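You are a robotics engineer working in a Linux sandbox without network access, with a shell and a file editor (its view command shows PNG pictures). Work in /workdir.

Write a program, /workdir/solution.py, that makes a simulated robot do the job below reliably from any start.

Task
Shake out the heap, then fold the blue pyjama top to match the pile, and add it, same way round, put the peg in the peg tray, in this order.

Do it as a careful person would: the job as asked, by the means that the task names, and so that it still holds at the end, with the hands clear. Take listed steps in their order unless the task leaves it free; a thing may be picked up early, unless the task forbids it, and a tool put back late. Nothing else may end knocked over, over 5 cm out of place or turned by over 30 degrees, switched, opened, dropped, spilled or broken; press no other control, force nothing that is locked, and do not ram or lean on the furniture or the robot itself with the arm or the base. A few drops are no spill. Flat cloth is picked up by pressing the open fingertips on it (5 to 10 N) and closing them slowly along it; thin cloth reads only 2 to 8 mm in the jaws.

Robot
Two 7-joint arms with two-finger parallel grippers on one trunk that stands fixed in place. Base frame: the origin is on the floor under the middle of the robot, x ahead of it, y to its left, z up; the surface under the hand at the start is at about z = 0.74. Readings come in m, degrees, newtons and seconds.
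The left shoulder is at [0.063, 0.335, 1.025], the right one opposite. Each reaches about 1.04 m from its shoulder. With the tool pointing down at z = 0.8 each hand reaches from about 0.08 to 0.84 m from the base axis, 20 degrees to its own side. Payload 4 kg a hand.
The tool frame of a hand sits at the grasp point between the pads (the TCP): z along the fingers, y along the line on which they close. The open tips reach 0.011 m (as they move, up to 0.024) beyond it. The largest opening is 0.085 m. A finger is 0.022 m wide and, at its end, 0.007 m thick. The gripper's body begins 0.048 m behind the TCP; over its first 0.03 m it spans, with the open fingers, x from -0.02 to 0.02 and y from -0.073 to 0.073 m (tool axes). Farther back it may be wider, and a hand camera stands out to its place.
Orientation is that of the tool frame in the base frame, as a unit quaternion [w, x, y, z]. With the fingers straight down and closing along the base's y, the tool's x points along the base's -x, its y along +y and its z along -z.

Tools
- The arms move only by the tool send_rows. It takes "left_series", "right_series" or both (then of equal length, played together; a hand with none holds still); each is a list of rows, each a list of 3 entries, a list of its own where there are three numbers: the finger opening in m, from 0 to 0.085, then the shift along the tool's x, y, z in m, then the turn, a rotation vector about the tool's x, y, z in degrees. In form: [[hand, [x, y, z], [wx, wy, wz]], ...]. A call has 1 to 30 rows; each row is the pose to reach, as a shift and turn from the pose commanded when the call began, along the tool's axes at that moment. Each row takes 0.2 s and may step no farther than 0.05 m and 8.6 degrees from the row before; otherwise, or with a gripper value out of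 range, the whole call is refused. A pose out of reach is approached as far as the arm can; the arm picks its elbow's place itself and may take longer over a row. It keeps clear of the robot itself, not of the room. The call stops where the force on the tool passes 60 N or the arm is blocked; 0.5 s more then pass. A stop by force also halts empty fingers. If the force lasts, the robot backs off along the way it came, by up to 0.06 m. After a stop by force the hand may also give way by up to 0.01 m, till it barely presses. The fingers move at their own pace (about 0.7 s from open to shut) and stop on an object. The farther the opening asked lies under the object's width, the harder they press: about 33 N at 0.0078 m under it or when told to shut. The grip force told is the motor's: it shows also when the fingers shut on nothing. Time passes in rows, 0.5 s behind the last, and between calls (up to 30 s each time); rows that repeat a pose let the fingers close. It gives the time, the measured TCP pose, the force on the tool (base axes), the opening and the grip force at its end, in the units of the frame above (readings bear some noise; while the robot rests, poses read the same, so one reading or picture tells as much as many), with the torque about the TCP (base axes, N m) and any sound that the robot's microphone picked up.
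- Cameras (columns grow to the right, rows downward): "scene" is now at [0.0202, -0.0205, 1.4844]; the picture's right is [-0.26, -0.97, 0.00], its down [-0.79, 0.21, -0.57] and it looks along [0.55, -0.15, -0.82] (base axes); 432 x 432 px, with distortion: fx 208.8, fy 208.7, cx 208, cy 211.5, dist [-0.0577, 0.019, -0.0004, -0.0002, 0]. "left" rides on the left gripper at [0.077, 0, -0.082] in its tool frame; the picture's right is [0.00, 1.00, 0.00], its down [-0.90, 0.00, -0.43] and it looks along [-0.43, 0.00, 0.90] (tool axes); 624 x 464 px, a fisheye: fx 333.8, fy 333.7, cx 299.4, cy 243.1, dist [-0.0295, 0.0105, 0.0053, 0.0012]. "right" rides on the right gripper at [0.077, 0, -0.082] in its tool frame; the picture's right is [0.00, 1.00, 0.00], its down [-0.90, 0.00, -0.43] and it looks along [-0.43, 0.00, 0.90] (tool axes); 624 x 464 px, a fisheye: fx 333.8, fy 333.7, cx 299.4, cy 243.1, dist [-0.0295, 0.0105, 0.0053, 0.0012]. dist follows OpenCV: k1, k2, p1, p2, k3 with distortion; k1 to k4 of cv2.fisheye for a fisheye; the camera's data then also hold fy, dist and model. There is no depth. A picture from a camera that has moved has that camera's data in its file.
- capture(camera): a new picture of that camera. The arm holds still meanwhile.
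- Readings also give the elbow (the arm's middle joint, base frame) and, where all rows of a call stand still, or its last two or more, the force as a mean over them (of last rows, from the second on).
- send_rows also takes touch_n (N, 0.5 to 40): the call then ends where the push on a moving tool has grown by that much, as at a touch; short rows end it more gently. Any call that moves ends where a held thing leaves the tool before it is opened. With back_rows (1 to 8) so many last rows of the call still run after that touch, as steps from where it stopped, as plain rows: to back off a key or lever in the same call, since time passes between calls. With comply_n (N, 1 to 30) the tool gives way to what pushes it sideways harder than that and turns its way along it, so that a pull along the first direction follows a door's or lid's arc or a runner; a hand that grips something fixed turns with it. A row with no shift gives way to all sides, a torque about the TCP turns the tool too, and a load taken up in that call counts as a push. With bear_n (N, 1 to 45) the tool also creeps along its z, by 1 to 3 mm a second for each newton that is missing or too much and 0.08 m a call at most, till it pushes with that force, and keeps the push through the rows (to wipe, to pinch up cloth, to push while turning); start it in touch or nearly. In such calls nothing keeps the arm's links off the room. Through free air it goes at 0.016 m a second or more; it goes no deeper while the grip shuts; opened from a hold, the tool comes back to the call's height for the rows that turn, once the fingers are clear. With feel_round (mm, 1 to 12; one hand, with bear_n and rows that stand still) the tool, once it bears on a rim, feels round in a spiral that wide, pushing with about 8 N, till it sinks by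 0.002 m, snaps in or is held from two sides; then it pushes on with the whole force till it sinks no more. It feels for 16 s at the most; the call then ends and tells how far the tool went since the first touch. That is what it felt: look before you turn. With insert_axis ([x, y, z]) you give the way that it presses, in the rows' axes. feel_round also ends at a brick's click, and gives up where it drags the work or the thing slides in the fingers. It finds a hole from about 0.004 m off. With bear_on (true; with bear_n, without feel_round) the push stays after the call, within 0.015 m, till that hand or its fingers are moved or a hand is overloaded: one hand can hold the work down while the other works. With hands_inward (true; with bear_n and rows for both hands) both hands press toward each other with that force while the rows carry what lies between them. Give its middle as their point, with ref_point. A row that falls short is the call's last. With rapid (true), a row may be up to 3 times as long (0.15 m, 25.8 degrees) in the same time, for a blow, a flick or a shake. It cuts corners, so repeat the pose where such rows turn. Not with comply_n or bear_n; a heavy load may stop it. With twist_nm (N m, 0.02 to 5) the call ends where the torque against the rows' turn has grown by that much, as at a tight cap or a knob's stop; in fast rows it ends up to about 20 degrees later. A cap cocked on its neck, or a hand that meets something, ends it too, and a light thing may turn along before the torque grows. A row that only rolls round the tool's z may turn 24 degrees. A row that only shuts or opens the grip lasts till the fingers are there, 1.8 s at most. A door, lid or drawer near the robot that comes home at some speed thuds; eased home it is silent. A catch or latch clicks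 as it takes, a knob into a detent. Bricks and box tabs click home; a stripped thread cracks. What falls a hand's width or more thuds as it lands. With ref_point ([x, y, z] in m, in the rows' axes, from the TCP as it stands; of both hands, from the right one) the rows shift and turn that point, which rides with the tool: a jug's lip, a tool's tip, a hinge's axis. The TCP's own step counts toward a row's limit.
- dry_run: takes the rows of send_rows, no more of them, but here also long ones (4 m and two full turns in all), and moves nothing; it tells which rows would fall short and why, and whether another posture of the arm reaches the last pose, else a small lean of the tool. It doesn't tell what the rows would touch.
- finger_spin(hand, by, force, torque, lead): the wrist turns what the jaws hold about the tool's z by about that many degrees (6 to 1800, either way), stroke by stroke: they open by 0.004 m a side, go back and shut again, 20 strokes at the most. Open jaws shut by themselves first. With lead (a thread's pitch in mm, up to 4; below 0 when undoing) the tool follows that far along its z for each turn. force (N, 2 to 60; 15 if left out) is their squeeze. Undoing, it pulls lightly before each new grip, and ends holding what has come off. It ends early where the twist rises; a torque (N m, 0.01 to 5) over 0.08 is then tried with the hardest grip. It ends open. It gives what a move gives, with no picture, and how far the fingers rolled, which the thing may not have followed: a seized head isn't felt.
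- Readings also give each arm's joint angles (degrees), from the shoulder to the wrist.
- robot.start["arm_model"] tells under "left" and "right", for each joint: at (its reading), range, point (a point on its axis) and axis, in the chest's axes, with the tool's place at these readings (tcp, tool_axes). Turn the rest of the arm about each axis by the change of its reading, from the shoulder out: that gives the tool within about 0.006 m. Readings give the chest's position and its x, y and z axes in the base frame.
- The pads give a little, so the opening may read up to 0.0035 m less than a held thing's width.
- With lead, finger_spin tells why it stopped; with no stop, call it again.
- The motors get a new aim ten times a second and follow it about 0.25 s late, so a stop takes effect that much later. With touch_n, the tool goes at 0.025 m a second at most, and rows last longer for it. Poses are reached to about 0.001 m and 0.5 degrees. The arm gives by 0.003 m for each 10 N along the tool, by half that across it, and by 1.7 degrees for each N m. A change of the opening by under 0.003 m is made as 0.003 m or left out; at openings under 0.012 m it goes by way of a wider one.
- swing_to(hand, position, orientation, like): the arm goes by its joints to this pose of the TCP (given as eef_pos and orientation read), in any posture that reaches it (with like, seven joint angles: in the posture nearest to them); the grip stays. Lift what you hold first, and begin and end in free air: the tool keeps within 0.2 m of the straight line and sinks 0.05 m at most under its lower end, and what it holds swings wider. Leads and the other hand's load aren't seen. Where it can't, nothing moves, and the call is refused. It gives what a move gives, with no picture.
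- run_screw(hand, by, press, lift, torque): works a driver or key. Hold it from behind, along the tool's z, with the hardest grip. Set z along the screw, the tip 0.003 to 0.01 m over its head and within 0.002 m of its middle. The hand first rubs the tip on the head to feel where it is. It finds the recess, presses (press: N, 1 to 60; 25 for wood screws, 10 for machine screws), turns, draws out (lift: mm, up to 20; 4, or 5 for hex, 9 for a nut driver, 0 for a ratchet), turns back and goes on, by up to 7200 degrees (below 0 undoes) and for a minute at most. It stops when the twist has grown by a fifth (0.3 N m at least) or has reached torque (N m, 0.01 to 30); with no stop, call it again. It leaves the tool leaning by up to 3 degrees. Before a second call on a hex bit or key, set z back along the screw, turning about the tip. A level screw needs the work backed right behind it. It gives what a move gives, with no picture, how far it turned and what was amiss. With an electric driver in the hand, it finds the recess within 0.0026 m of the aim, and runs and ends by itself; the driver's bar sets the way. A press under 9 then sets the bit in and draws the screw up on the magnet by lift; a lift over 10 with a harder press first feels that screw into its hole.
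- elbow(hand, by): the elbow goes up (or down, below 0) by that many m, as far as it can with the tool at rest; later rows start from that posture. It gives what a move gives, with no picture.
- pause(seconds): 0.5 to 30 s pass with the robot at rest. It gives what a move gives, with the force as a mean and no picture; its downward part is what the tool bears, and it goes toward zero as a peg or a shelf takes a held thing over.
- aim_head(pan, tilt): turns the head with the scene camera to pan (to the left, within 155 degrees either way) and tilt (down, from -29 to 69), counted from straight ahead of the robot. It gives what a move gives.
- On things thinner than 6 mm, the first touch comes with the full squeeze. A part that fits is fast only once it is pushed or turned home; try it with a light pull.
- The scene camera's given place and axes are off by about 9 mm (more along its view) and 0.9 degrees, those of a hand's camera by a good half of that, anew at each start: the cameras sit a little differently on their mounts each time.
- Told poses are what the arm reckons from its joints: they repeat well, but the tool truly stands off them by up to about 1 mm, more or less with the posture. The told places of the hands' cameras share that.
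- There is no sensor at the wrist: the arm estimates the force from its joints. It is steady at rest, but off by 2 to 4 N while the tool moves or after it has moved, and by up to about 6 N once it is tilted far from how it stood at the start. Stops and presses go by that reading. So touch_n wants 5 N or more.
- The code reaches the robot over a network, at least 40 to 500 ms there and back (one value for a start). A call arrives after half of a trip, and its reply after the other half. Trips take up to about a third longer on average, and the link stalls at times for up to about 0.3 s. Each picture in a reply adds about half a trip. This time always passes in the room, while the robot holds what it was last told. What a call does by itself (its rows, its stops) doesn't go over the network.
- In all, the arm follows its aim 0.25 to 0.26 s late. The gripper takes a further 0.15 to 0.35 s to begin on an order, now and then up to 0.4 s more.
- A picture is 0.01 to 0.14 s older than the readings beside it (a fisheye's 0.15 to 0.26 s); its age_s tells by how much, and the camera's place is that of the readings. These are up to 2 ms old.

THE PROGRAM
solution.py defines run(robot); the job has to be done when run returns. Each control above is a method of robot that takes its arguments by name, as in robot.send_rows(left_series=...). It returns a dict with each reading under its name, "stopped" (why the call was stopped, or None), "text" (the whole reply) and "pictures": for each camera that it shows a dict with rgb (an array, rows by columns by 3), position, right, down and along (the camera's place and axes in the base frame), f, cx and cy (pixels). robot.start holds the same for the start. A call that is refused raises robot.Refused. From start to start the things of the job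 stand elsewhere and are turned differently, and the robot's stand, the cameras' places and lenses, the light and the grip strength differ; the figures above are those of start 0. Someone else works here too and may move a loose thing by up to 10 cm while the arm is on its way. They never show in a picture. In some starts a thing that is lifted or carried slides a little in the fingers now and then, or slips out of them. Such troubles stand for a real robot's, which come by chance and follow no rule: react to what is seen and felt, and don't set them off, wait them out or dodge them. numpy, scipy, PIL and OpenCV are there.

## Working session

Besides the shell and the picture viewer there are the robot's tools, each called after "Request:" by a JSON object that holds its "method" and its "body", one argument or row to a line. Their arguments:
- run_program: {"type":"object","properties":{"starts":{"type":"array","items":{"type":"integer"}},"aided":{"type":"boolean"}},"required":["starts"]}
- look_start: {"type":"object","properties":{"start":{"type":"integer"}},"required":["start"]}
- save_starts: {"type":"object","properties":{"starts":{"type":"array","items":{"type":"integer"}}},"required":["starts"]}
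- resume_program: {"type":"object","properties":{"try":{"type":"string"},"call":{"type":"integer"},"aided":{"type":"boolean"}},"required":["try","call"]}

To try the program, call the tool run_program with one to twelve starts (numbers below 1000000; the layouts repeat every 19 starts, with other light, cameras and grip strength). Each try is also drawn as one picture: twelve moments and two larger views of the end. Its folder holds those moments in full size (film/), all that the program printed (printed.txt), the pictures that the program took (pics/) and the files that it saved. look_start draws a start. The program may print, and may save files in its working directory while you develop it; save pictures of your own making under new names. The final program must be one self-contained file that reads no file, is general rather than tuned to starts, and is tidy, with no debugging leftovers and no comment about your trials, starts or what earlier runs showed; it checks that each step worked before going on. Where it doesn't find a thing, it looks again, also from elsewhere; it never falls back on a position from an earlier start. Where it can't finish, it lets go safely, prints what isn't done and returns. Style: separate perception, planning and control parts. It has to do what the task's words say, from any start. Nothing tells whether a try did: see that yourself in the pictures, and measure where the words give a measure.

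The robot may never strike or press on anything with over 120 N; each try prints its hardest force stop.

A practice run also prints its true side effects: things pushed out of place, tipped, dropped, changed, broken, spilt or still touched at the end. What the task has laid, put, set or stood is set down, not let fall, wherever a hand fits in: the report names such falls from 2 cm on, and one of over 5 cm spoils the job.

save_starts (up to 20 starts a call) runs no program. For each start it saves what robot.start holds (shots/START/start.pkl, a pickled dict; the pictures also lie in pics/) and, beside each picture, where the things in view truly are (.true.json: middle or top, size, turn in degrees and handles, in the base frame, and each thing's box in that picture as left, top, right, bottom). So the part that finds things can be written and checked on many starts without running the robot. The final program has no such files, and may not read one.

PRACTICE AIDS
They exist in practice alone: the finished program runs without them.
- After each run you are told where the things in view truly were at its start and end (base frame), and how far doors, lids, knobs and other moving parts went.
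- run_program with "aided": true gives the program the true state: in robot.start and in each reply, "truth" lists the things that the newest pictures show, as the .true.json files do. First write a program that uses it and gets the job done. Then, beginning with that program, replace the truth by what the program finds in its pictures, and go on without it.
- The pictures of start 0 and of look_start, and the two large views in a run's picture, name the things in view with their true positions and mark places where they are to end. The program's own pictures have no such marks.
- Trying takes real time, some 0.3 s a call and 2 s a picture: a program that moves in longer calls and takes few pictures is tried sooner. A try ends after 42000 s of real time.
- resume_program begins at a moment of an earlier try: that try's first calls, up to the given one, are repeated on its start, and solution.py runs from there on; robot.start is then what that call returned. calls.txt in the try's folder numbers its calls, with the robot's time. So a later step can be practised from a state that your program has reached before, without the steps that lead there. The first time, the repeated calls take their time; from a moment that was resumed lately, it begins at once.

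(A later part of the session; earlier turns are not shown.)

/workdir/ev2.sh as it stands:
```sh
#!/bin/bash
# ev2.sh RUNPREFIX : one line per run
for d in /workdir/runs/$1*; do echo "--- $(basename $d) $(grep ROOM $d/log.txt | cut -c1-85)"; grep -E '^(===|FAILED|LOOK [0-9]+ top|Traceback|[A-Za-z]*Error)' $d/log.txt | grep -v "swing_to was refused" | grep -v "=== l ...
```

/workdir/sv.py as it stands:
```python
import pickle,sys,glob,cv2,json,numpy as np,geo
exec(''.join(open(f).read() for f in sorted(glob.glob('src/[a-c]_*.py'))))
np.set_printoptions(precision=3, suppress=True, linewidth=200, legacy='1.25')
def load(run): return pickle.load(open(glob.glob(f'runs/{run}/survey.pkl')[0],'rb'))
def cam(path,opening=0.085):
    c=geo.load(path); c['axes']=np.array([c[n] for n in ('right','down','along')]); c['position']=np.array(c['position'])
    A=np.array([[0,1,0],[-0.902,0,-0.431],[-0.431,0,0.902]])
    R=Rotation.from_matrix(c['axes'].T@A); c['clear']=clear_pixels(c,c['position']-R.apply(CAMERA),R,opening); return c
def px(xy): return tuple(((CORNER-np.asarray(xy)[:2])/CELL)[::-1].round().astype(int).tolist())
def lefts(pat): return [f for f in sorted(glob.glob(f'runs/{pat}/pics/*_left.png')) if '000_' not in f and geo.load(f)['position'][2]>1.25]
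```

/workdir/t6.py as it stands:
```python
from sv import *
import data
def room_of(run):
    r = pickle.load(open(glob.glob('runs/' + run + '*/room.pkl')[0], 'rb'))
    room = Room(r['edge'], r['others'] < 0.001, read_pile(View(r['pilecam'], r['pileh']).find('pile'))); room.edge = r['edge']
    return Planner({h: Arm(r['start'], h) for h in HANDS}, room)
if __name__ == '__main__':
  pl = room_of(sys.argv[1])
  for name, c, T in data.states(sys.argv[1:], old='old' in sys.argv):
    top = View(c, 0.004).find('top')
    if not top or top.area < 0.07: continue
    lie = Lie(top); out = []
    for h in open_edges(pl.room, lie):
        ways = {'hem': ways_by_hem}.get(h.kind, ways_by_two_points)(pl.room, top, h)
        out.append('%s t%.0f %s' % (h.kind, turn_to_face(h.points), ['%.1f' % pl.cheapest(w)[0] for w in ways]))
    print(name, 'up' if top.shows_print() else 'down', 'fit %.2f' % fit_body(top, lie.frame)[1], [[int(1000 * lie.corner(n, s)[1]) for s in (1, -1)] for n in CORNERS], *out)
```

Request:
{"method": "run_program", "body": {
  "starts": [52,54,55,56,58,59,61,62,63,66,68,69],
  "aided": true
}}

```text
start 52: the program ran to its end; ended at 617 s after 192 calls; force stops 0; side effects: none; picture: runs/028_start52/film.png
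truly, at the start (base frame, m): blue pyjama top middle [0.447, 0.101, 0.772], its own corners (two of the hem, then the upper outer ends) [[0.526, 0.105, 0.741], [0.454, 0.097, 0.741], [0.398, 0.199, 0.741], [0.502, 0.024, 0.741]], the middle of its top edge [0.363, 0.123, 0.745], 20% lying open; peg middle [0.527, -0.529, 0.748], turned -18.0 degrees; peg tray top [0.696, -0.498, 0.744], turned -107.0 degrees; folded yellow pyjama top middle [0.381, -0.235, 0.779], turned -75.0 degrees; folded green pyjama top middle [0.38, -0.226, 0.758], turned -78.0 degrees; linen board middle [0.378, -0.233, 0.744], turned -76.0 degrees; peg tray middle [0.696, -0.498, 0.755], turned -107.0 degrees
truly, at the end (base frame, m): blue pyjama top middle [0.369, -0.235, 0.806], its own corners (two of the hem, then the upper outer ends) [[0.434, -0.166, 0.796], [0.456, -0.263, 0.801], [0.425, -0.279, 0.814], [0.393, -0.193, 0.813]], the middle of its top edge [0.475, -0.203, 0.791], 26% lying open; peg middle [0.697, -0.499, 0.752], turned -20.0 degrees; peg tray top [0.696, -0.498, 0.744], turned -107.0 degrees; washing tub middle [0.627, 0.461, 0.782], turned -179.0 degrees; folded yellow pyjama top middle [0.381, -0.235, 0.779], turned -75.0 degrees

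start 54: the program ran to its end; ended at 1213 s after 328 calls; force stops 0; side effects: none; picture: runs/028_start54/film.png
truly, at the start (base frame, m): blue pyjama top middle [0.453, 0.069, 0.772], its own corners (two of the hem, then the upper outer ends) [[0.374, 0.065, 0.741], [0.446, 0.073, 0.741], [0.502, -0.029, 0.741], [0.398, 0.146, 0.741]], the middle of its top edge [0.537, 0.046, 0.745], 20% lying open; peg middle [0.472, -0.591, 0.748], turned 54.0 degrees; peg tray top [0.644, -0.54, 0.744], turned -84.0 degrees; folded yellow pyjama top middle [0.356, -0.349, 0.779], turned -90.0 degrees; folded green pyjama top middle [0.354, -0.347, 0.758], turned -93.0 degrees; peg tray middle [0.644, -0.54, 0.755], turned -84.0 degrees; linen board middle [0.353, -0.346, 0.744], turned -91.0 degrees
truly, at the end (base frame, m): blue pyjama top middle [0.347, -0.347, 0.805], its own corners (two of the hem, then the upper outer ends) [[0.425, -0.293, 0.798], [0.419, -0.394, 0.798], [0.404, -0.396, 0.815], [0.37, -0.316, 0.799]], the middle of its top edge [0.462, -0.346, 0.791], 27% lying open; peg middle [0.642, -0.54, 0.752], turned 5.0 degrees; peg tray top [0.644, -0.54, 0.744], turned -84.0 degrees; folded yellow pyjama top middle [0.356, -0.349, 0.779], turned -90.0 degrees; folded green pyjama top middle [0.354, -0.347, 0.758], turned -93.0 degrees; linen board middle [0.353, -0.346, 0.744], turned -91.0 degrees; washing tub middle [0.64, 0.436, 0.782], turned 178.0 degrees

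start 55: the program ran to its end; ended at 608 s after 196 calls; force stops 0; side effects: none; picture: runs/028_start55/film.png
truly, at the start (base frame, m): blue pyjama top middle [0.547, 0.151, 0.772], its own corners (two of the hem, then the upper outer ends) [[0.626, 0.155, 0.741], [0.554, 0.147, 0.741], [0.498, 0.249, 0.741], [0.602, 0.074, 0.741]], the middle of its top edge [0.463, 0.173, 0.745], 20% lying open; peg middle [0.557, -0.414, 0.748], turned -157.0 degrees; peg tray top [0.702, -0.41, 0.744], turned -78.0 degrees; folded yellow pyjama top middle [0.478, -0.181, 0.779], turned -76.0 degrees; folded green pyjama top middle [0.477, -0.172, 0.758], turned -78.0 degrees; peg tray middle [0.702, -0.41, 0.755], turned -78.0 degrees; linen board middle [0.475, -0.179, 0.744], turned -77.0 degrees
truly, at the end (base frame, m): blue pyjama top middle [0.465, -0.182, 0.805], its own corners (two of the hem, then the upper outer ends) [[0.528, -0.121, 0.793], [0.547, -0.205, 0.795], [0.473, -0.141, 0.812], [0.48, -0.201, 0.801]], the middle of its top edge [0.582, -0.143, 0.791], 28% lying open; peg middle [0.697, -0.409, 0.752], turned -167.0 degrees; peg tray top [0.702, -0.41, 0.744], turned -78.0 degrees

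start 56: the program ran to its end; ended at 1645 s after 465 calls; force stops 0; side effects: none; picture: runs/028_start56/film.png
truly, at the start (base frame, m): blue pyjama top middle [0.447, 0.101, 0.772], its own corners (two of the hem, then the upper outer ends) [[0.526, 0.105, 0.741], [0.454, 0.097, 0.741], [0.398, 0.199, 0.741], [0.502, 0.024, 0.741]], the middle of its top edge [0.363, 0.123, 0.745], 20% lying open; peg middle [0.352, -0.469, 0.748], turned 24.0 degrees; peg tray top [0.569, -0.513, 0.744], turned 44.0 degrees; peg tray middle [0.569, -0.513, 0.755], turned 44.0 degrees; folded yellow pyjama top middle [0.412, -0.226, 0.779], turned -62.0 degrees; folded green pyjama top middle [0.408, -0.227, 0.758], turned -64.0 degrees; linen board middle [0.408, -0.224, 0.744], turned -63.0 degrees
truly, at the end (base frame, m): blue pyjama top middle [0.399, -0.223, 0.807], its own corners (two of the hem, then the upper outer ends) [[0.428, -0.132, 0.797], [0.467, -0.219, 0.791], [0.472, -0.204, 0.806], [0.386, -0.182, 0.817]], the middle of its top edge [0.491, -0.147, 0.791], 27% lying open; peg middle [0.57, -0.514, 0.752], turned -44.0 degrees; peg tray top [0.569, -0.513, 0.744], turned 44.0 degrees; washing tub middle [0.571, 0.451, 0.782], turned -175.0 degrees; peg tray middle [0.569, -0.513, 0.755], turned 44.0 degrees; folded yellow pyjama top middle [0.413, -0.227, 0.779], turned -60.0 degrees

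start 58: the program ran to its end; ended at 578 s after 182 calls; force stops 0; side effects: none; picture: runs/028_start58/film.png
truly, at the start (base frame, m): blue pyjama top middle [0.453, 0.069, 0.772], its own corners (two of the hem, then the upper outer ends) [[0.374, 0.065, 0.741], [0.446, 0.073, 0.741], [0.502, -0.029, 0.741], [0.398, 0.146, 0.741]], the middle of its top edge [0.537, 0.046, 0.745], 20% lying open; peg middle [0.357, -0.557, 0.748], turned -153.0 degrees; peg tray top [0.716, -0.579, 0.744], turned -104.0 degrees; folded yellow pyjama top middle [0.362, -0.292, 0.779], turned -92.0 degrees; folded green pyjama top middle [0.36, -0.291, 0.758], turned -95.0 degrees; linen board middle [0.359, -0.289, 0.744], turned -93.0 degrees
truly, at the end (base frame, m): blue pyjama top middle [0.356, -0.291, 0.807], its own corners (two of the hem, then the upper outer ends) [[0.431, -0.249, 0.805], [0.418, -0.325, 0.793], [0.423, -0.303, 0.821], [0.381, -0.259, 0.802]], the middle of its top edge [0.467, -0.287, 0.791], 26% lying open; peg middle [0.71, -0.58, 0.752], turned 166.0 degrees; peg tray top [0.715, -0.582, 0.744], turned -104.0 degrees; folded yellow pyjama top middle [0.362, -0.292, 0.779], turned -92.0 degrees; washing tub middle [0.577, 0.418, 0.782], turned -174.0 degrees; folded green pyjama top middle [0.36, -0.291, 0.758], turned -95.0 degrees; linen board middle [0.359, -0.289, 0.744], turned -93.0 degrees

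start 59: the program ran to its end; ended at 700 s after 231 calls; force stops 0; side effects: none; picture: runs/028_start59/film.png
truly, at the start (base frame, m): blue pyjama top middle [0.453, 0.119, 0.772], its own corners (two of the hem, then the upper outer ends) [[0.374, 0.115, 0.741], [0.446, 0.123, 0.741], [0.502, 0.021, 0.741], [0.398, 0.196, 0.741]], the middle of its top edge [0.537, 0.096, 0.745], 20% lying open; peg middle [0.378, -0.52, 0.748], turned -37.0 degrees; peg tray top [0.71, -0.443, 0.744], turned -62.0 degrees; peg tray middle [0.71, -0.443, 0.755], turned -62.0 degrees; folded yellow pyjama top middle [0.415, -0.207, 0.779], turned -82.0 degrees; folded green pyjama top middle [0.415, -0.199, 0.758], turned -85.0 degrees; linen board middle [0.412, -0.205, 0.744], turned -83.0 degrees
truly, at the end (base frame, m): blue pyjama top middle [0.4, -0.205, 0.806], its own corners (two of the hem, then the upper outer ends) [[0.473, -0.104, 0.791], [0.476, -0.26, 0.808], [0.411, -0.227, 0.814], [0.422, -0.246, 0.81]], the middle of its top edge [0.51, -0.198, 0.791], 28% lying open; peg middle [0.712, -0.443, 0.752], turned 26.0 degrees; peg tray top [0.71, -0.443, 0.744], turned -62.0 degrees; washing tub middle [0.59, 0.437, 0.782], turned 158.0 degrees; folded yellow pyjama top middle [0.423, -0.202, 0.779], turned -83.0 degrees

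start 61: the program ran to its end; ended at 633 s after 188 calls; force stops 0; side effects: none; picture: runs/028_start61/film.png
truly, at the start (base frame, m): blue pyjama top middle [0.453, 0.019, 0.772], its own corners (two of the hem, then the upper outer ends) [[0.374, 0.015, 0.741], [0.446, 0.023, 0.741], [0.502, -0.079, 0.741], [0.398, 0.096, 0.741]], the middle of its top edge [0.537, -0.004, 0.745], 20% lying open; peg middle [0.343, -0.613, 0.748], turned 98.0 degrees; peg tray top [0.621, -0.576, 0.744], turned -52.0 degrees; folded yellow pyjama top middle [0.369, -0.339, 0.779], turned -94.0 degrees; folded green pyjama top middle [0.368, -0.34, 0.758], turned -97.0 degrees; peg tray middle [0.621, -0.576, 0.755], turned -52.0 degrees; linen board middle [0.367, -0.336, 0.744], turned -96.0 degrees
truly, at the end (base frame, m): blue pyjama top middle [0.357, -0.341, 0.805], its own corners (two of the hem, then the upper outer ends) [[0.417, -0.302, 0.795], [0.419, -0.392, 0.796], [0.366, -0.329, 0.824], [0.395, -0.372, 0.801]], the middle of its top edge [0.485, -0.363, 0.788], 30% lying open; peg middle [0.623, -0.573, 0.752], turned 39.0 degrees; peg tray top [0.621, -0.576, 0.744], turned -52.0 degrees; folded yellow pyjama top middle [0.369, -0.339, 0.779], turned -94.0 degrees; folded green pyjama top middle [0.368, -0.34, 0.758], turned -97.0 degrees; linen board middle [0.367, -0.336, 0.744], turned -96.0 degrees; washing tub middle [0.609, 0.338, 0.782], turned -162.0 degrees

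start 62: the program ran to its end; ended at 682 s after 200 calls; force stops 0; side effects: none; picture: runs/028_start62/film.png
truly, at the start (base frame, m): blue pyjama top middle [0.497, 0.201, 0.772], its own corners (two of the hem, then the upper outer ends) [[0.576, 0.205, 0.741], [0.504, 0.197, 0.741], [0.448, 0.299, 0.741], [0.552, 0.124, 0.741]], the middle of its top edge [0.413, 0.223, 0.745], 20% lying open; peg middle [0.437, -0.392, 0.748], turned -129.0 degrees; peg tray top [0.762, -0.307, 0.744], turned -58.0 degrees; folded yellow pyjama top middle [0.46, -0.167, 0.779], turned -66.0 degrees; folded green pyjama top middle [0.457, -0.166, 0.758], turned -68.0 degrees; linen board middle [0.457, -0.165, 0.744], turned -67.0 degrees; peg tray middle [0.762, -0.307, 0.755], turned -58.0 degrees
truly, at the end (base frame, m): blue pyjama top middle [0.449, -0.159, 0.805], its own corners (two of the hem, then the upper outer ends) [[0.515, -0.102, 0.798], [0.547, -0.176, 0.794], [0.457, -0.099, 0.811], [0.49, -0.164, 0.795]], the middle of its top edge [0.545, -0.096, 0.791], 26% lying open; peg middle [0.76, -0.309, 0.752], turned -148.0 degrees; peg tray top [0.762, -0.307, 0.744], turned -58.0 degrees

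start 63: the program ran to its end; ended at 1440 s after 379 calls; force stops 0; side effects: none; picture: runs/028_start63/film.png
truly, at the start (base frame, m): blue pyjama top middle [0.503, 0.019, 0.772], its own corners (two of the hem, then the upper outer ends) [[0.424, 0.014, 0.741], [0.496, 0.023, 0.741], [0.552, -0.079, 0.741], [0.448, 0.096, 0.741]], the middle of its top edge [0.587, -0.004, 0.745], 20% lying open; peg middle [0.35, -0.56, 0.748], turned 142.0 degrees; peg tray top [0.572, -0.573, 0.744], turned -97.0 degrees; folded yellow pyjama top middle [0.455, -0.291, 0.779], turned -104.0 degrees; folded green pyjama top middle [0.453, -0.288, 0.758], turned -107.0 degrees; linen board middle [0.453, -0.287, 0.744], turned -105.0 degrees; peg tray middle [0.572, -0.573, 0.755], turned -97.0 degrees
truly, at the end (base frame, m): blue pyjama top middle [0.515, 0.096, 0.754], its own corners (two of the hem, then the upper outer ends) [[0.73, 0.132, 0.749], [0.637, 0.033, 0.743], [0.377, -0.002, 0.755], [0.617, 0.073, 0.777]], the middle of its top edge [0.393, 0.061, 0.752], 38% lying open; peg middle [0.35, -0.56, 0.748], turned 142.0 degrees; peg tray top [0.572, -0.573, 0.744], turned -97.0 degrees; folded yellow pyjama top middle [0.456, -0.29, 0.779], turned -104.0 degrees; folded green pyjama top middle [0.454, -0.288, 0.758], turned -107.0 degrees; peg tray middle [0.572, -0.573, 0.755], turned -97.0 degrees; linen board middle [0.453, -0.287, 0.744], turned -105.0 degrees
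Not done: shaking out the top, folding it and adding it to the pile; putting the peg in its tray (the top never lay flat).

start 66: the program ran to its end; ended at 1072 s after 286 calls; force stops 0; side effects: none; picture: runs/028_start66/film.png
truly, at the start (base frame, m): blue pyjama top middle [0.447, 0.051, 0.772], its own corners (two of the hem, then the upper outer ends) [[0.526, 0.055, 0.741], [0.454, 0.047, 0.741], [0.398, 0.149, 0.741], [0.502, -0.026, 0.741]], the middle of its top edge [0.363, 0.073, 0.745], 20% lying open; peg middle [0.485, -0.608, 0.748], turned -39.0 degrees; peg tray top [0.692, -0.58, 0.744], turned -88.0 degrees; folded yellow pyjama top middle [0.373, -0.249, 0.779], turned -101.0 degrees; folded green pyjama top middle [0.371, -0.249, 0.758], turned -103.0 degrees; linen board middle [0.371, -0.246, 0.744], turned -102.0 degrees
truly, at the end (base frame, m): blue pyjama top middle [0.353, -0.243, 0.807], its own corners (two of the hem, then the upper outer ends) [[0.433, -0.222, 0.794], [0.41, -0.283, 0.802], [0.356, -0.3, 0.805], [0.412, -0.216, 0.815]], the middle of its top edge [0.46, -0.278, 0.791], 24% lying open; peg middle [0.485, -0.608, 0.748], turned -39.0 degrees; peg tray top [0.692, -0.58, 0.744], turned -88.0 degrees; folded yellow pyjama top middle [0.373, -0.249, 0.779], turned -101.0 degrees; washing tub middle [0.634, 0.397, 0.782], turned 177.0 degrees; folded green pyjama top middle [0.371, -0.25, 0.758], turned -103.0 degrees
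Not done: shaking out the top, folding it and adding it to the pile; putting the peg in its tray (the packet does not lie neatly on the pile).

start 68: the program ran to its end; ended at 821 s after 248 calls; force stops 0; side effects: none; picture: runs/028_start68/film.png
truly, at the start (base frame, m): blue pyjama top middle [0.497, 0.151, 0.772], its own corners (two of the hem, then the upper outer ends) [[0.576, 0.155, 0.741], [0.504, 0.147, 0.741], [0.448, 0.249, 0.741], [0.552, 0.074, 0.741]], the middle of its top edge [0.413, 0.173, 0.745], 20% lying open; peg middle [0.431, -0.453, 0.748], turned -28.0 degrees; peg tray top [0.758, -0.455, 0.744], turned -88.0 degrees; folded yellow pyjama top middle [0.462, -0.161, 0.779], turned -101.0 degrees; folded green pyjama top middle [0.46, -0.161, 0.758], turned -104.0 degrees; linen board middle [0.46, -0.157, 0.744], turned -102.0 degrees
truly, at the end (base frame, m): blue pyjama top middle [0.448, -0.16, 0.808], its own corners (two of the hem, then the upper outer ends) [[0.517, -0.148, 0.791], [0.517, -0.2, 0.8], [0.459, -0.224, 0.811], [0.485, -0.131, 0.825]], the middle of its top edge [0.554, -0.192, 0.791], 23% lying open; peg middle [0.758, -0.457, 0.752], turned 1.0 degrees; peg tray top [0.758, -0.455, 0.744], turned -88.0 degrees

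start 69: the program ran to its end; ended at 1094 s after 305 calls; force stops 0; side effects: none; picture: runs/028_start69/film.png
truly, at the start (base frame, m): blue pyjama top middle [0.447, 0.101, 0.772], its own corners (two of the hem, then the upper outer ends) [[0.526, 0.105, 0.741], [0.454, 0.097, 0.741], [0.398, 0.199, 0.741], [0.502, 0.024, 0.741]], the middle of its top edge [0.363, 0.123, 0.745], 20% lying open; peg middle [0.341, -0.502, 0.748], turned 105.0 degrees; peg tray top [0.702, -0.414, 0.744], turned -64.0 degrees; folded yellow pyjama top middle [0.393, -0.208, 0.779], turned -79.0 degrees; peg tray middle [0.702, -0.414, 0.755], turned -64.0 degrees; folded green pyjama top middle [0.392, -0.199, 0.758], turned -81.0 degrees; linen board middle [0.389, -0.206, 0.744], turned -80.0 degrees
truly, at the end (base frame, m): blue pyjama top middle [0.381, -0.209, 0.807], its own corners (two of the hem, then the upper outer ends) [[0.445, -0.143, 0.795], [0.463, -0.249, 0.792], [0.42, -0.187, 0.81], [0.392, -0.222, 0.799]], the middle of its top edge [0.494, -0.192, 0.791], 27% lying open; peg middle [0.341, -0.502, 0.748], turned 105.0 degrees; peg tray top [0.702, -0.414, 0.744], turned -64.0 degrees; washing tub middle [0.595, 0.44, 0.782], turned -180.0 degrees; folded yellow pyjama top middle [0.393, -0.208, 0.779], turned -79.0 degrees
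Not done: shaking out the top, folding it and adding it to the pile; putting the peg in its tray (the packet does not lie neatly on the pile).
```

```bash
cd /workdir && ./ev2.sh 028; python3 t13.py 028; python3 t9.py 028
```

```text
--- 028_start52 ROOM edge 0.188 lane 0.13 -2 pile [ 0.379 -0.236] 15.9 [0.229 0.189] 0.049 err {'left
survey@0 3 4 tip@83 5 ends@114 6 <the arms cannot reach there> side@171 7 shoulders@226 8 hem@292 9 fold@330 10 11 12 add_to_pile@506 14 move_peg@579 
--- 028_start54 ROOM edge 0.191 lane 0.04 0 pile [ 0.352 -0.347] 0.1 [0.226 0.188] 0.051 err {'left':
survey@0 3 4 tip@87 5 ends@128 6 side@184 7 hem@255 8 fold@303 9 10 11 add_to_pile@497 13 <the packet does not lie neatly on the pile> 14 shoulders@576 15 shoulders@654 16 side@731 17 shoulders@790 18 hem@860 19 fold@923 20 21 22 add_to_pile@1090 24 move_peg@1164 
--- 028_start55 ROOM edge 0.288 lane 0.18 0 pile [ 0.477 -0.18 ] 14.1 [0.228 0.19 ] 0.048 err {'left'
survey@0 3 4 tip@84 5 ends@118 6 hem@170 7 side@229 8 <the arms cannot reach there> shoulders@289 9 fold@356 10 11 12 add_to_pile@516 14 move_peg@579 
--- 028_start56 ROOM edge 0.190 lane 0.10 0 pile [ 0.41  -0.227] 28.7 [0.226 0.188] 0.047 err {'left'
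survey@0 3 4 tip@84 5 ends@115 6 tip@166 7 ends@214 8 hem@288 9 side@363 10 shoulders@422 11 fold@489 12 13 14 add_to_pile@659 16 <the packet does not lie neatly on the pile> 17 shoulders@729 <the right hand lost its hold> 18 tip@826 19 ends@860 20 tip@932 21 ends@973 22 shoulders@1042 <the right hand lost its hold> 23 hem@1117 24 side@1173 25 shoulders@1239 26 hem@1305 27 fold@1362 28 29 30 add_to_pile@1538 32 move_peg@1608 
--- 028_start58 ROOM edge 0.190 lane 0.05 0 pile [ 0.361 -0.292] -0.1 [0.234 0.194] 0.040 err {'left'
survey@0 3 4 tip@82 5 ends@116 6 side@171 7 hem@232 8 fold@278 9 10 11 add_to_pile@464 13 move_peg@547 
--- 028_start59 ROOM edge 0.188 lane 0.16 -12 pile [ 0.41  -0.207] 9.3 [0.229 0.19 ] 0.049 err {'left
survey@0 3 4 tip@84 5 ends@128 6 side@183 7 hem@236 <the cloth could not be picked up> 8 hem@296 <the cloth could not be picked up> 9 shoulders@359 10 fold@425 11 12 13 add_to_pile@602 15 move_peg@665 
--- 028_start61 ROOM edge 0.190 lane -0.00 -2 pile [ 0.366 -0.338] -3.8 [0.226 0.189] 0.047 err {'lef
survey@0 3 4 tip@83 5 ends@123 6 side@192 7 shoulders@244 <the left hand lost its hold> 8 fold@312 9 10 11 add_to_pile@490 13 move_peg@588 
--- 028_start62 ROOM edge 0.241 lane 0.22 -4 pile [ 0.458 -0.168] 25.5 [0.228 0.188] 0.048 err {'left
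survey@0 3 4 tip@82 5 ends@115 6 hem@187 7 side@242 8 <the arms cannot reach there> shoulders@306 9 fold@381 10 11 12 add_to_pile@555 14 move_peg@632 
--- 028_start63 ROOM edge 0.241 lane 0.11 -10 pile [ 0.452 -0.289] -13.6 [0.228 0.189] 0.047 err {'le
survey@0 3 4 tip@90 5 ends@140 6 side@216 7 hem@279 8 fold@333 9 10 11 add_to_pile@499 13 <the packet does not lie neatly on the pile> 14 shoulders@602 15 tip@690 16 ends@730 17 tip@802 18 ends@849 19 tip@924 20 ends@961 21 tip@1033 22 ends@1077 23 tip@1151 24 ends@1195 25 tip@1271 26 ends@1317 27 tip@1394 <the top never lay flat> 
--- 028_start66 ROOM edge 0.190 lane 0.11 -6 pile [ 0.37  -0.247] -10.4 [0.226 0.189] 0.050 err {'lef
survey@0 3 4 tip@86 5 ends@119 6 shoulders@183 7 side@248 8 hem@306 9 fold@355 10 11 12 add_to_pile@530 14 <the packet does not lie neatly on the pile> 15 shoulders@617 16 shoulders@698 17 hem@785 18 fold@824 19 20 21 add_to_pile@994 23 <the packet does not lie neatly on the pile> 
--- 028_start68 ROOM edge 0.239 lane 0.21 -10 pile [ 0.459 -0.16 ] -10.7 [0.228 0.189] 0.048 err {'le
survey@0 3 4 tip@76 5 ends@112 6 hem@175 7 side@222 <the left hand lost its hold> 8 tip@292 9 ends@326 10 side@388 11 hem@458 12 fold@520 13 14 15 add_to_pile@698 17 move_peg@784 
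--- 028_start69 ROOM edge 0.192 lane 0.12 -2 pile [ 0.389 -0.208] 11.7 [0.228 0.19 ] 0.050 err {'left
survey@0 3 4 tip@85 5 ends@118 <the left hand lost its hold> 6 tip@190 7 ends@222 8 side@282 9 hem@350 10 fold@400 11 12 13 add_to_pile@585 15 <the packet does not lie neatly on the pile> 16 shoulders@654 17 side@735 18 <the arms cannot reach there> shoulders@799 19 fold@865 20 21 22 add_to_pile@1037 24 <the packet does not lie neatly on the pile> 
028_start52:9 open 0.88 area 0.133 slv [-191  187] strip [-88  74] [-82  78] [-80  74] pile [-74  87] [-81  93] [-81  98] L0.231
028_start54:8 open 0.88 area 0.132 slv [-178  208] strip [-86  66] [-85  79] [-88  83] pile [-93  83] [-107   91] [-109   59] L0.245
028_start54:19 open 0.9 area 0.135 slv [-193  191] strip [-87  71] [-82  80] [-79  80] pile [-81  81] [-83  91] [-85  91] L0.234
028_start55:9 open 0.93 area 0.141 slv [-210  216] strip [-93  66] [-95  73] [-90  71] pile [-84  92] [-91  96] [-80  95] L0.238
028_start56:11 open 0.91 area 0.137 slv [-231  223] strip [-98  69] [-99  83] [-90  92] pile [-96  96] [-111   97] [-111  105] L0.231
028_start56:27 open 0.84 area 0.126 slv [-173  187] strip [-86  63] [-89  77] [-90  79] pile [-85  88] [-79  98] [-75 105] L0.226
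028_start58:8 open 0.9 area 0.137 slv [-197  189] strip [-84  78] [-83  88] [-77  92] pile [-82  92] [-88  92] [-90  92] L0.234
028_start59:10 open 0.89 area 0.133 slv [-247  186] strip [-82  75] [-94  79] [-104   78] pile [-83  97] [-90 108] [-97 108] L0.227
028_start61:8 open 0.94 area 0.139 slv [-244  186] strip [-86  72] [-90  80] [-90  82] pile [-88  86] [-97  93] [-104   85] L0.247
028_start62:9 open 0.97 area 0.143 slv [-239  243] strip [-80  77] [-81  82] [-75  85] pile [-76  95] [-74 101] [-71 108] L0.231
028_start63:8 open 0.89 area 0.134 slv [-193  183] strip [-90  68] [-90  78] [-90  81] pile [-85  86] [-91  97] [-95  86] L0.234
028_start66:9 open 0.87 area 0.132 slv [-183  185] strip [-89  68] [-84  75] [-79  76] pile [-72  79] [-69  79] [-71  68] L0.247
028_start66:18 open 0.87 area 0.130 slv [-187  180] strip [-82  76] [-80  83] [-80  86] pile [-78  77] [-72  80] [-86  76] L0.237
028_start68:12 open 0.87 area 0.131 slv [-179  184] strip [-85  78] [-73  87] [-66  82] pile [-80  77] [-87  77] [-88  61] L0.227
028_start69:10 open 0.86 area 0.129 slv [-179  183] strip [-87  77] [-86  86] [-88  90] pile [-82  90] [-93  98] [-98  85] L0.242
028_start69:19 open 0.89 area 0.133 slv [-192  226] strip [-66  75] [-84  91] [-83  90] pile [-91  89] [-97 101] [-104   85] L0.225
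028_start52:14 [0.231 0.182] turn 1 fill 0.88 bulge [0.004 0.008] neck depth 0.051 w 0.006 dark 0.057 edges [-1 11  0  2] True
028_start54:13 [0.245 0.207] turn -13 fill 0.82 bulge [0.001 0.016] neck depth 0.057 w -0.030 dark 0.057 edges [-13 -24  12  -1] False
028_start54:24 [0.234 0.184] turn 0 fill 0.89 bulge [0.005 0.006] neck depth 0.047 w -0.002 dark 0.065 edges [-5  7  1  1] True
028_start55:14 [0.238 0.192] turn 1 fill 0.89 bulge [0.005 0.005] neck depth 0.059 w 0.000 dark 0.053 edges [-2  3  7  5] True
028_start56:16 [0.231 0.229] turn -11 fill 0.82 bulge [0.006 0.023] neck depth 0.063 w -0.008 dark 0.031 edges [-12 -27   2  10] False
028_start56:32 [0.226 0.185] turn 5 fill 0.91 bulge [0.003 0.007] neck depth 0.053 w -0.002 dark 0.033 edges [ 1 11  2 12] True
028_start58:13 [0.234 0.187] turn 1 fill 0.91 bulge [0.002 0.003] neck depth 0.049 w 0.004 dark 0.055 edges [ 1  7  2 -3] True
028_start59:15 [0.227 0.212] turn -1 fill 0.85 bulge [0.009 0.008] neck depth 0.039 w -0.012 dark 0.059 edges [-12  -6 -15  13] True
028_start61:13 [0.247 0.196] turn -2 fill 0.88 bulge [0.006 0.004] neck depth 0.065 w -0.002 dark 0.043 edges [-3 -9 13 -2] True
028_start62:14 [0.231 0.18 ] turn 6 fill 0.91 bulge [0.003 0.001] neck depth 0.057 w 0.010 dark 0.060 edges [ 2 17  8 12] True
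028_start63:13 [0.234 0.199] turn -2 fill 0.86 bulge [0.004 0.016] neck depth 0.039 w 0.002 dark 0.053 edges [0 1 5 9] False
028_start66:14 [0.247 0.158] turn 1 fill 0.85 bulge [0.002 0.004] neck depth 0.063 w -0.028 dark 0.040 edges [-16  20   3 -13] False
028_start66:23 [0.237 0.169] turn -2 fill 0.84 bulge [0.004 0.005] neck depth 0.055 w -0.002 dark 0.031 edges [-10  10   0 -11] False
028_start68:17 [0.227 0.171] turn -5 fill 0.88 bulge [0.004 0.005] neck depth 0.047 w -0.010 dark 0.062 edges [ -2   2  -1 -15] True
028_start69:15 [0.242 0.198] turn -5 fill 0.86 bulge [0.005 0.01 ] neck depth 0.039 w -0.016 dark 0.035 edges [-5 -4  8  3] False
028_start69:24 [0.225 0.212] turn -5 fill 0.84 bulge [0.006 0.014] neck depth 0.047 w -0.014 dark 0.045 edges [ -2 -11  -2  12] False
```

```bash
cd /workdir && ls && wc -l src/*.py && ./ev2.sh 028
```

```text
__pycache__
big.py
big2.py
build.sh
data.py
ed.py
ev.sh
ev2.sh
ex.py
flat.py
geo.py
kin.py
lg.sh
lib0.py
looks.py
m1.py
m1.txt
m2.txt
mkexp.py
mock.py
mock2.py
old
pics
runs
sheet.py
shots
solution.py
src
start0
sv.py
t1.py
t10.py
t11.py
t12.py
t13.py
t14.py
t15.py
t16.py
t17.py
t2.py
t3.py
t4.py
t5.py
t6.py
t7.py
t8.py
t9.py
view
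zoom.py
   86 src/a_head.py
  309 src/b_perception.py
  400 src/c_planning.py
  203 src/d_control.py
  102 src/devlog.py
    5 src/devtail.py
  241 src/e_task.py
   30 src/exp1.py
   31 src/exp2.py
    8 src/exp3.py
   13 src/exproom.py
   11 src/run_survey.py
 1439 total
--- 028_start52 ROOM edge 0.188 lane 0.13 -2 pile [ 0.379 -0.236] 15.9 [0.229 0.189] 0.049 err {'left
survey@0 3 4 tip@83 5 ends@114 6 <the arms cannot reach there> side@171 7 shoulders@226 8 hem@292 9 fold@330 10 11 12 add_to_pile@506 14 move_peg@579 
--- 028_start54 ROOM edge 0.191 lane 0.04 0 pile [ 0.352 -0.347] 0.1 [0.226 0.188] 0.051 err {'left':
survey@0 3 4 tip@87 5 ends@128 6 side@184 7 hem@255 8 fold@303 9 10 11 add_to_pile@497 13 <the packet does not lie neatly on the pile> 14 shoulders@576 15 shoulders@654 16 side@731 17 shoulders@790 18 hem@860 19 fold@923 20 21 22 add_to_pile@1090 24 move_peg@1164 
--- 028_start55 ROOM edge 0.288 lane 0.18 0 pile [ 0.477 -0.18 ] 14.1 [0.228 0.19 ] 0.048 err {'left'
survey@0 3 4 tip@84 5 ends@118 6 hem@170 7 side@229 8 <the arms cannot reach there> shoulders@289 9 fold@356 10 11 12 add_to_pile@516 14 move_peg@579 
--- 028_start56 ROOM edge 0.190 lane 0.10 0 pile [ 0.41  -0.227] 28.7 [0.226 0.188] 0.047 err {'left'
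survey@0 3 4 tip@84 5 ends@115 6 tip@166 7 ends@214 8 hem@288 9 side@363 10 shoulders@422 11 fold@489 12 13 14 add_to_pile@659 16 <the packet does not lie neatly on the pile> 17 shoulders@729 <the right hand lost its hold> 18 tip@826 19 ends@860 20 tip@932 21 ends@973 22 shoulders@1042 <the right hand lost its hold> 23 hem@1117 24 side@1173 25 shoulders@1239 26 hem@1305 27 fold@1362 28 29 30 add_to_pile@1538 32 move_peg@1608 
--- 028_start58 ROOM edge 0.190 lane 0.05 0 pile [ 0.361 -0.292] -0.1 [0.234 0.194] 0.040 err {'left'
survey@0 3 4 tip@82 5 ends@116 6 side@171 7 hem@232 8 fold@278 9 10 11 add_to_pile@464 13 move_peg@547 
--- 028_start59 ROOM edge 0.188 lane 0.16 -12 pile [ 0.41  -0.207] 9.3 [0.229 0.19 ] 0.049 err {'left
survey@0 3 4 tip@84 5 ends@128 6 side@183 7 hem@236 <the cloth could not be picked up> 8 hem@296 <the cloth could not be picked up> 9 shoulders@359 10 fold@425 11 12 13 add_to_pile@602 15 move_peg@665 
--- 028_start61 ROOM edge 0.190 lane -0.00 -2 pile [ 0.366 -0.338] -3.8 [0.226 0.189] 0.047 err {'lef
survey@0 3 4 tip@83 5 ends@123 6 side@192 7 shoulders@244 <the left hand lost its hold> 8 fold@312 9 10 11 add_to_pile@490 13 move_peg@588 
--- 028_start62 ROOM edge 0.241 lane 0.22 -4 pile [ 0.458 -0.168] 25.5 [0.228 0.188] 0.048 err {'left
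survey@0 3 4 tip@82 5 ends@115 6 hem@187 7 side@242 8 <the arms cannot reach there> shoulders@306 9 fold@381 10 11 12 add_to_pile@555 14 move_peg@632 
--- 028_start63 ROOM edge 0.241 lane 0.11 -10 pile [ 0.452 -0.289] -13.6 [0.228 0.189] 0.047 err {'le
survey@0 3 4 tip@90 5 ends@140 6 side@216 7 hem@279 8 fold@333 9 10 11 add_to_pile@499 13 <the packet does not lie neatly on the pile> 14 shoulders@602 15 tip@690 16 ends@730 17 tip@802 18 ends@849 19 tip@924 20 ends@961 21 tip@1033 22 ends@1077 23 tip@1151 24 ends@1195 25 tip@1271 26 ends@1317 27 tip@1394 <the top never lay flat> 
--- 028_start66 ROOM edge 0.190 lane 0.11 -6 pile [ 0.37  -0.247] -10.4 [0.226 0.189] 0.050 err {'lef
survey@0 3 4 tip@86 5 ends@119 6 shoulders@183 7 side@248 8 hem@306 9 fold@355 10 11 12 add_to_pile@530 14 <the packet does not lie neatly on the pile> 15 shoulders@617 16 shoulders@698 17 hem@785 18 fold@824 19 20 21 add_to_pile@994 23 <the packet does not lie neatly on the pile> 
--- 028_start68 ROOM edge 0.239 lane 0.21 -10 pile [ 0.459 -0.16 ] -10.7 [0.228 0.189] 0.048 err {'le
survey@0 3 4 tip@76 5 ends@112 6 hem@175 7 side@222 <the left hand lost its hold> 8 tip@292 9 ends@326 10 side@388 11 hem@458 12 fold@520 13 14 15 add_to_pile@698 17 move_peg@784 
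--- 028_start69 ROOM edge 0.192 lane 0.12 -2 pile [ 0.389 -0.208] 11.7 [0.228 0.19 ] 0.050 err {'left
survey@0 3 4 tip@85 5 ends@118 <the left hand lost its hold> 6 tip@190 7 ends@222 8 side@282 9 hem@350 10 fold@400 11 12 13 add_to_pile@585 15 <the packet does not lie neatly on the pile> 16 shoulders@654 17 side@735 18 <the arms cannot reach there> shoulders@799 19 fold@865 20 21 22 add_to_pile@1037 24 <the packet does not lie neatly on the pile> 
```

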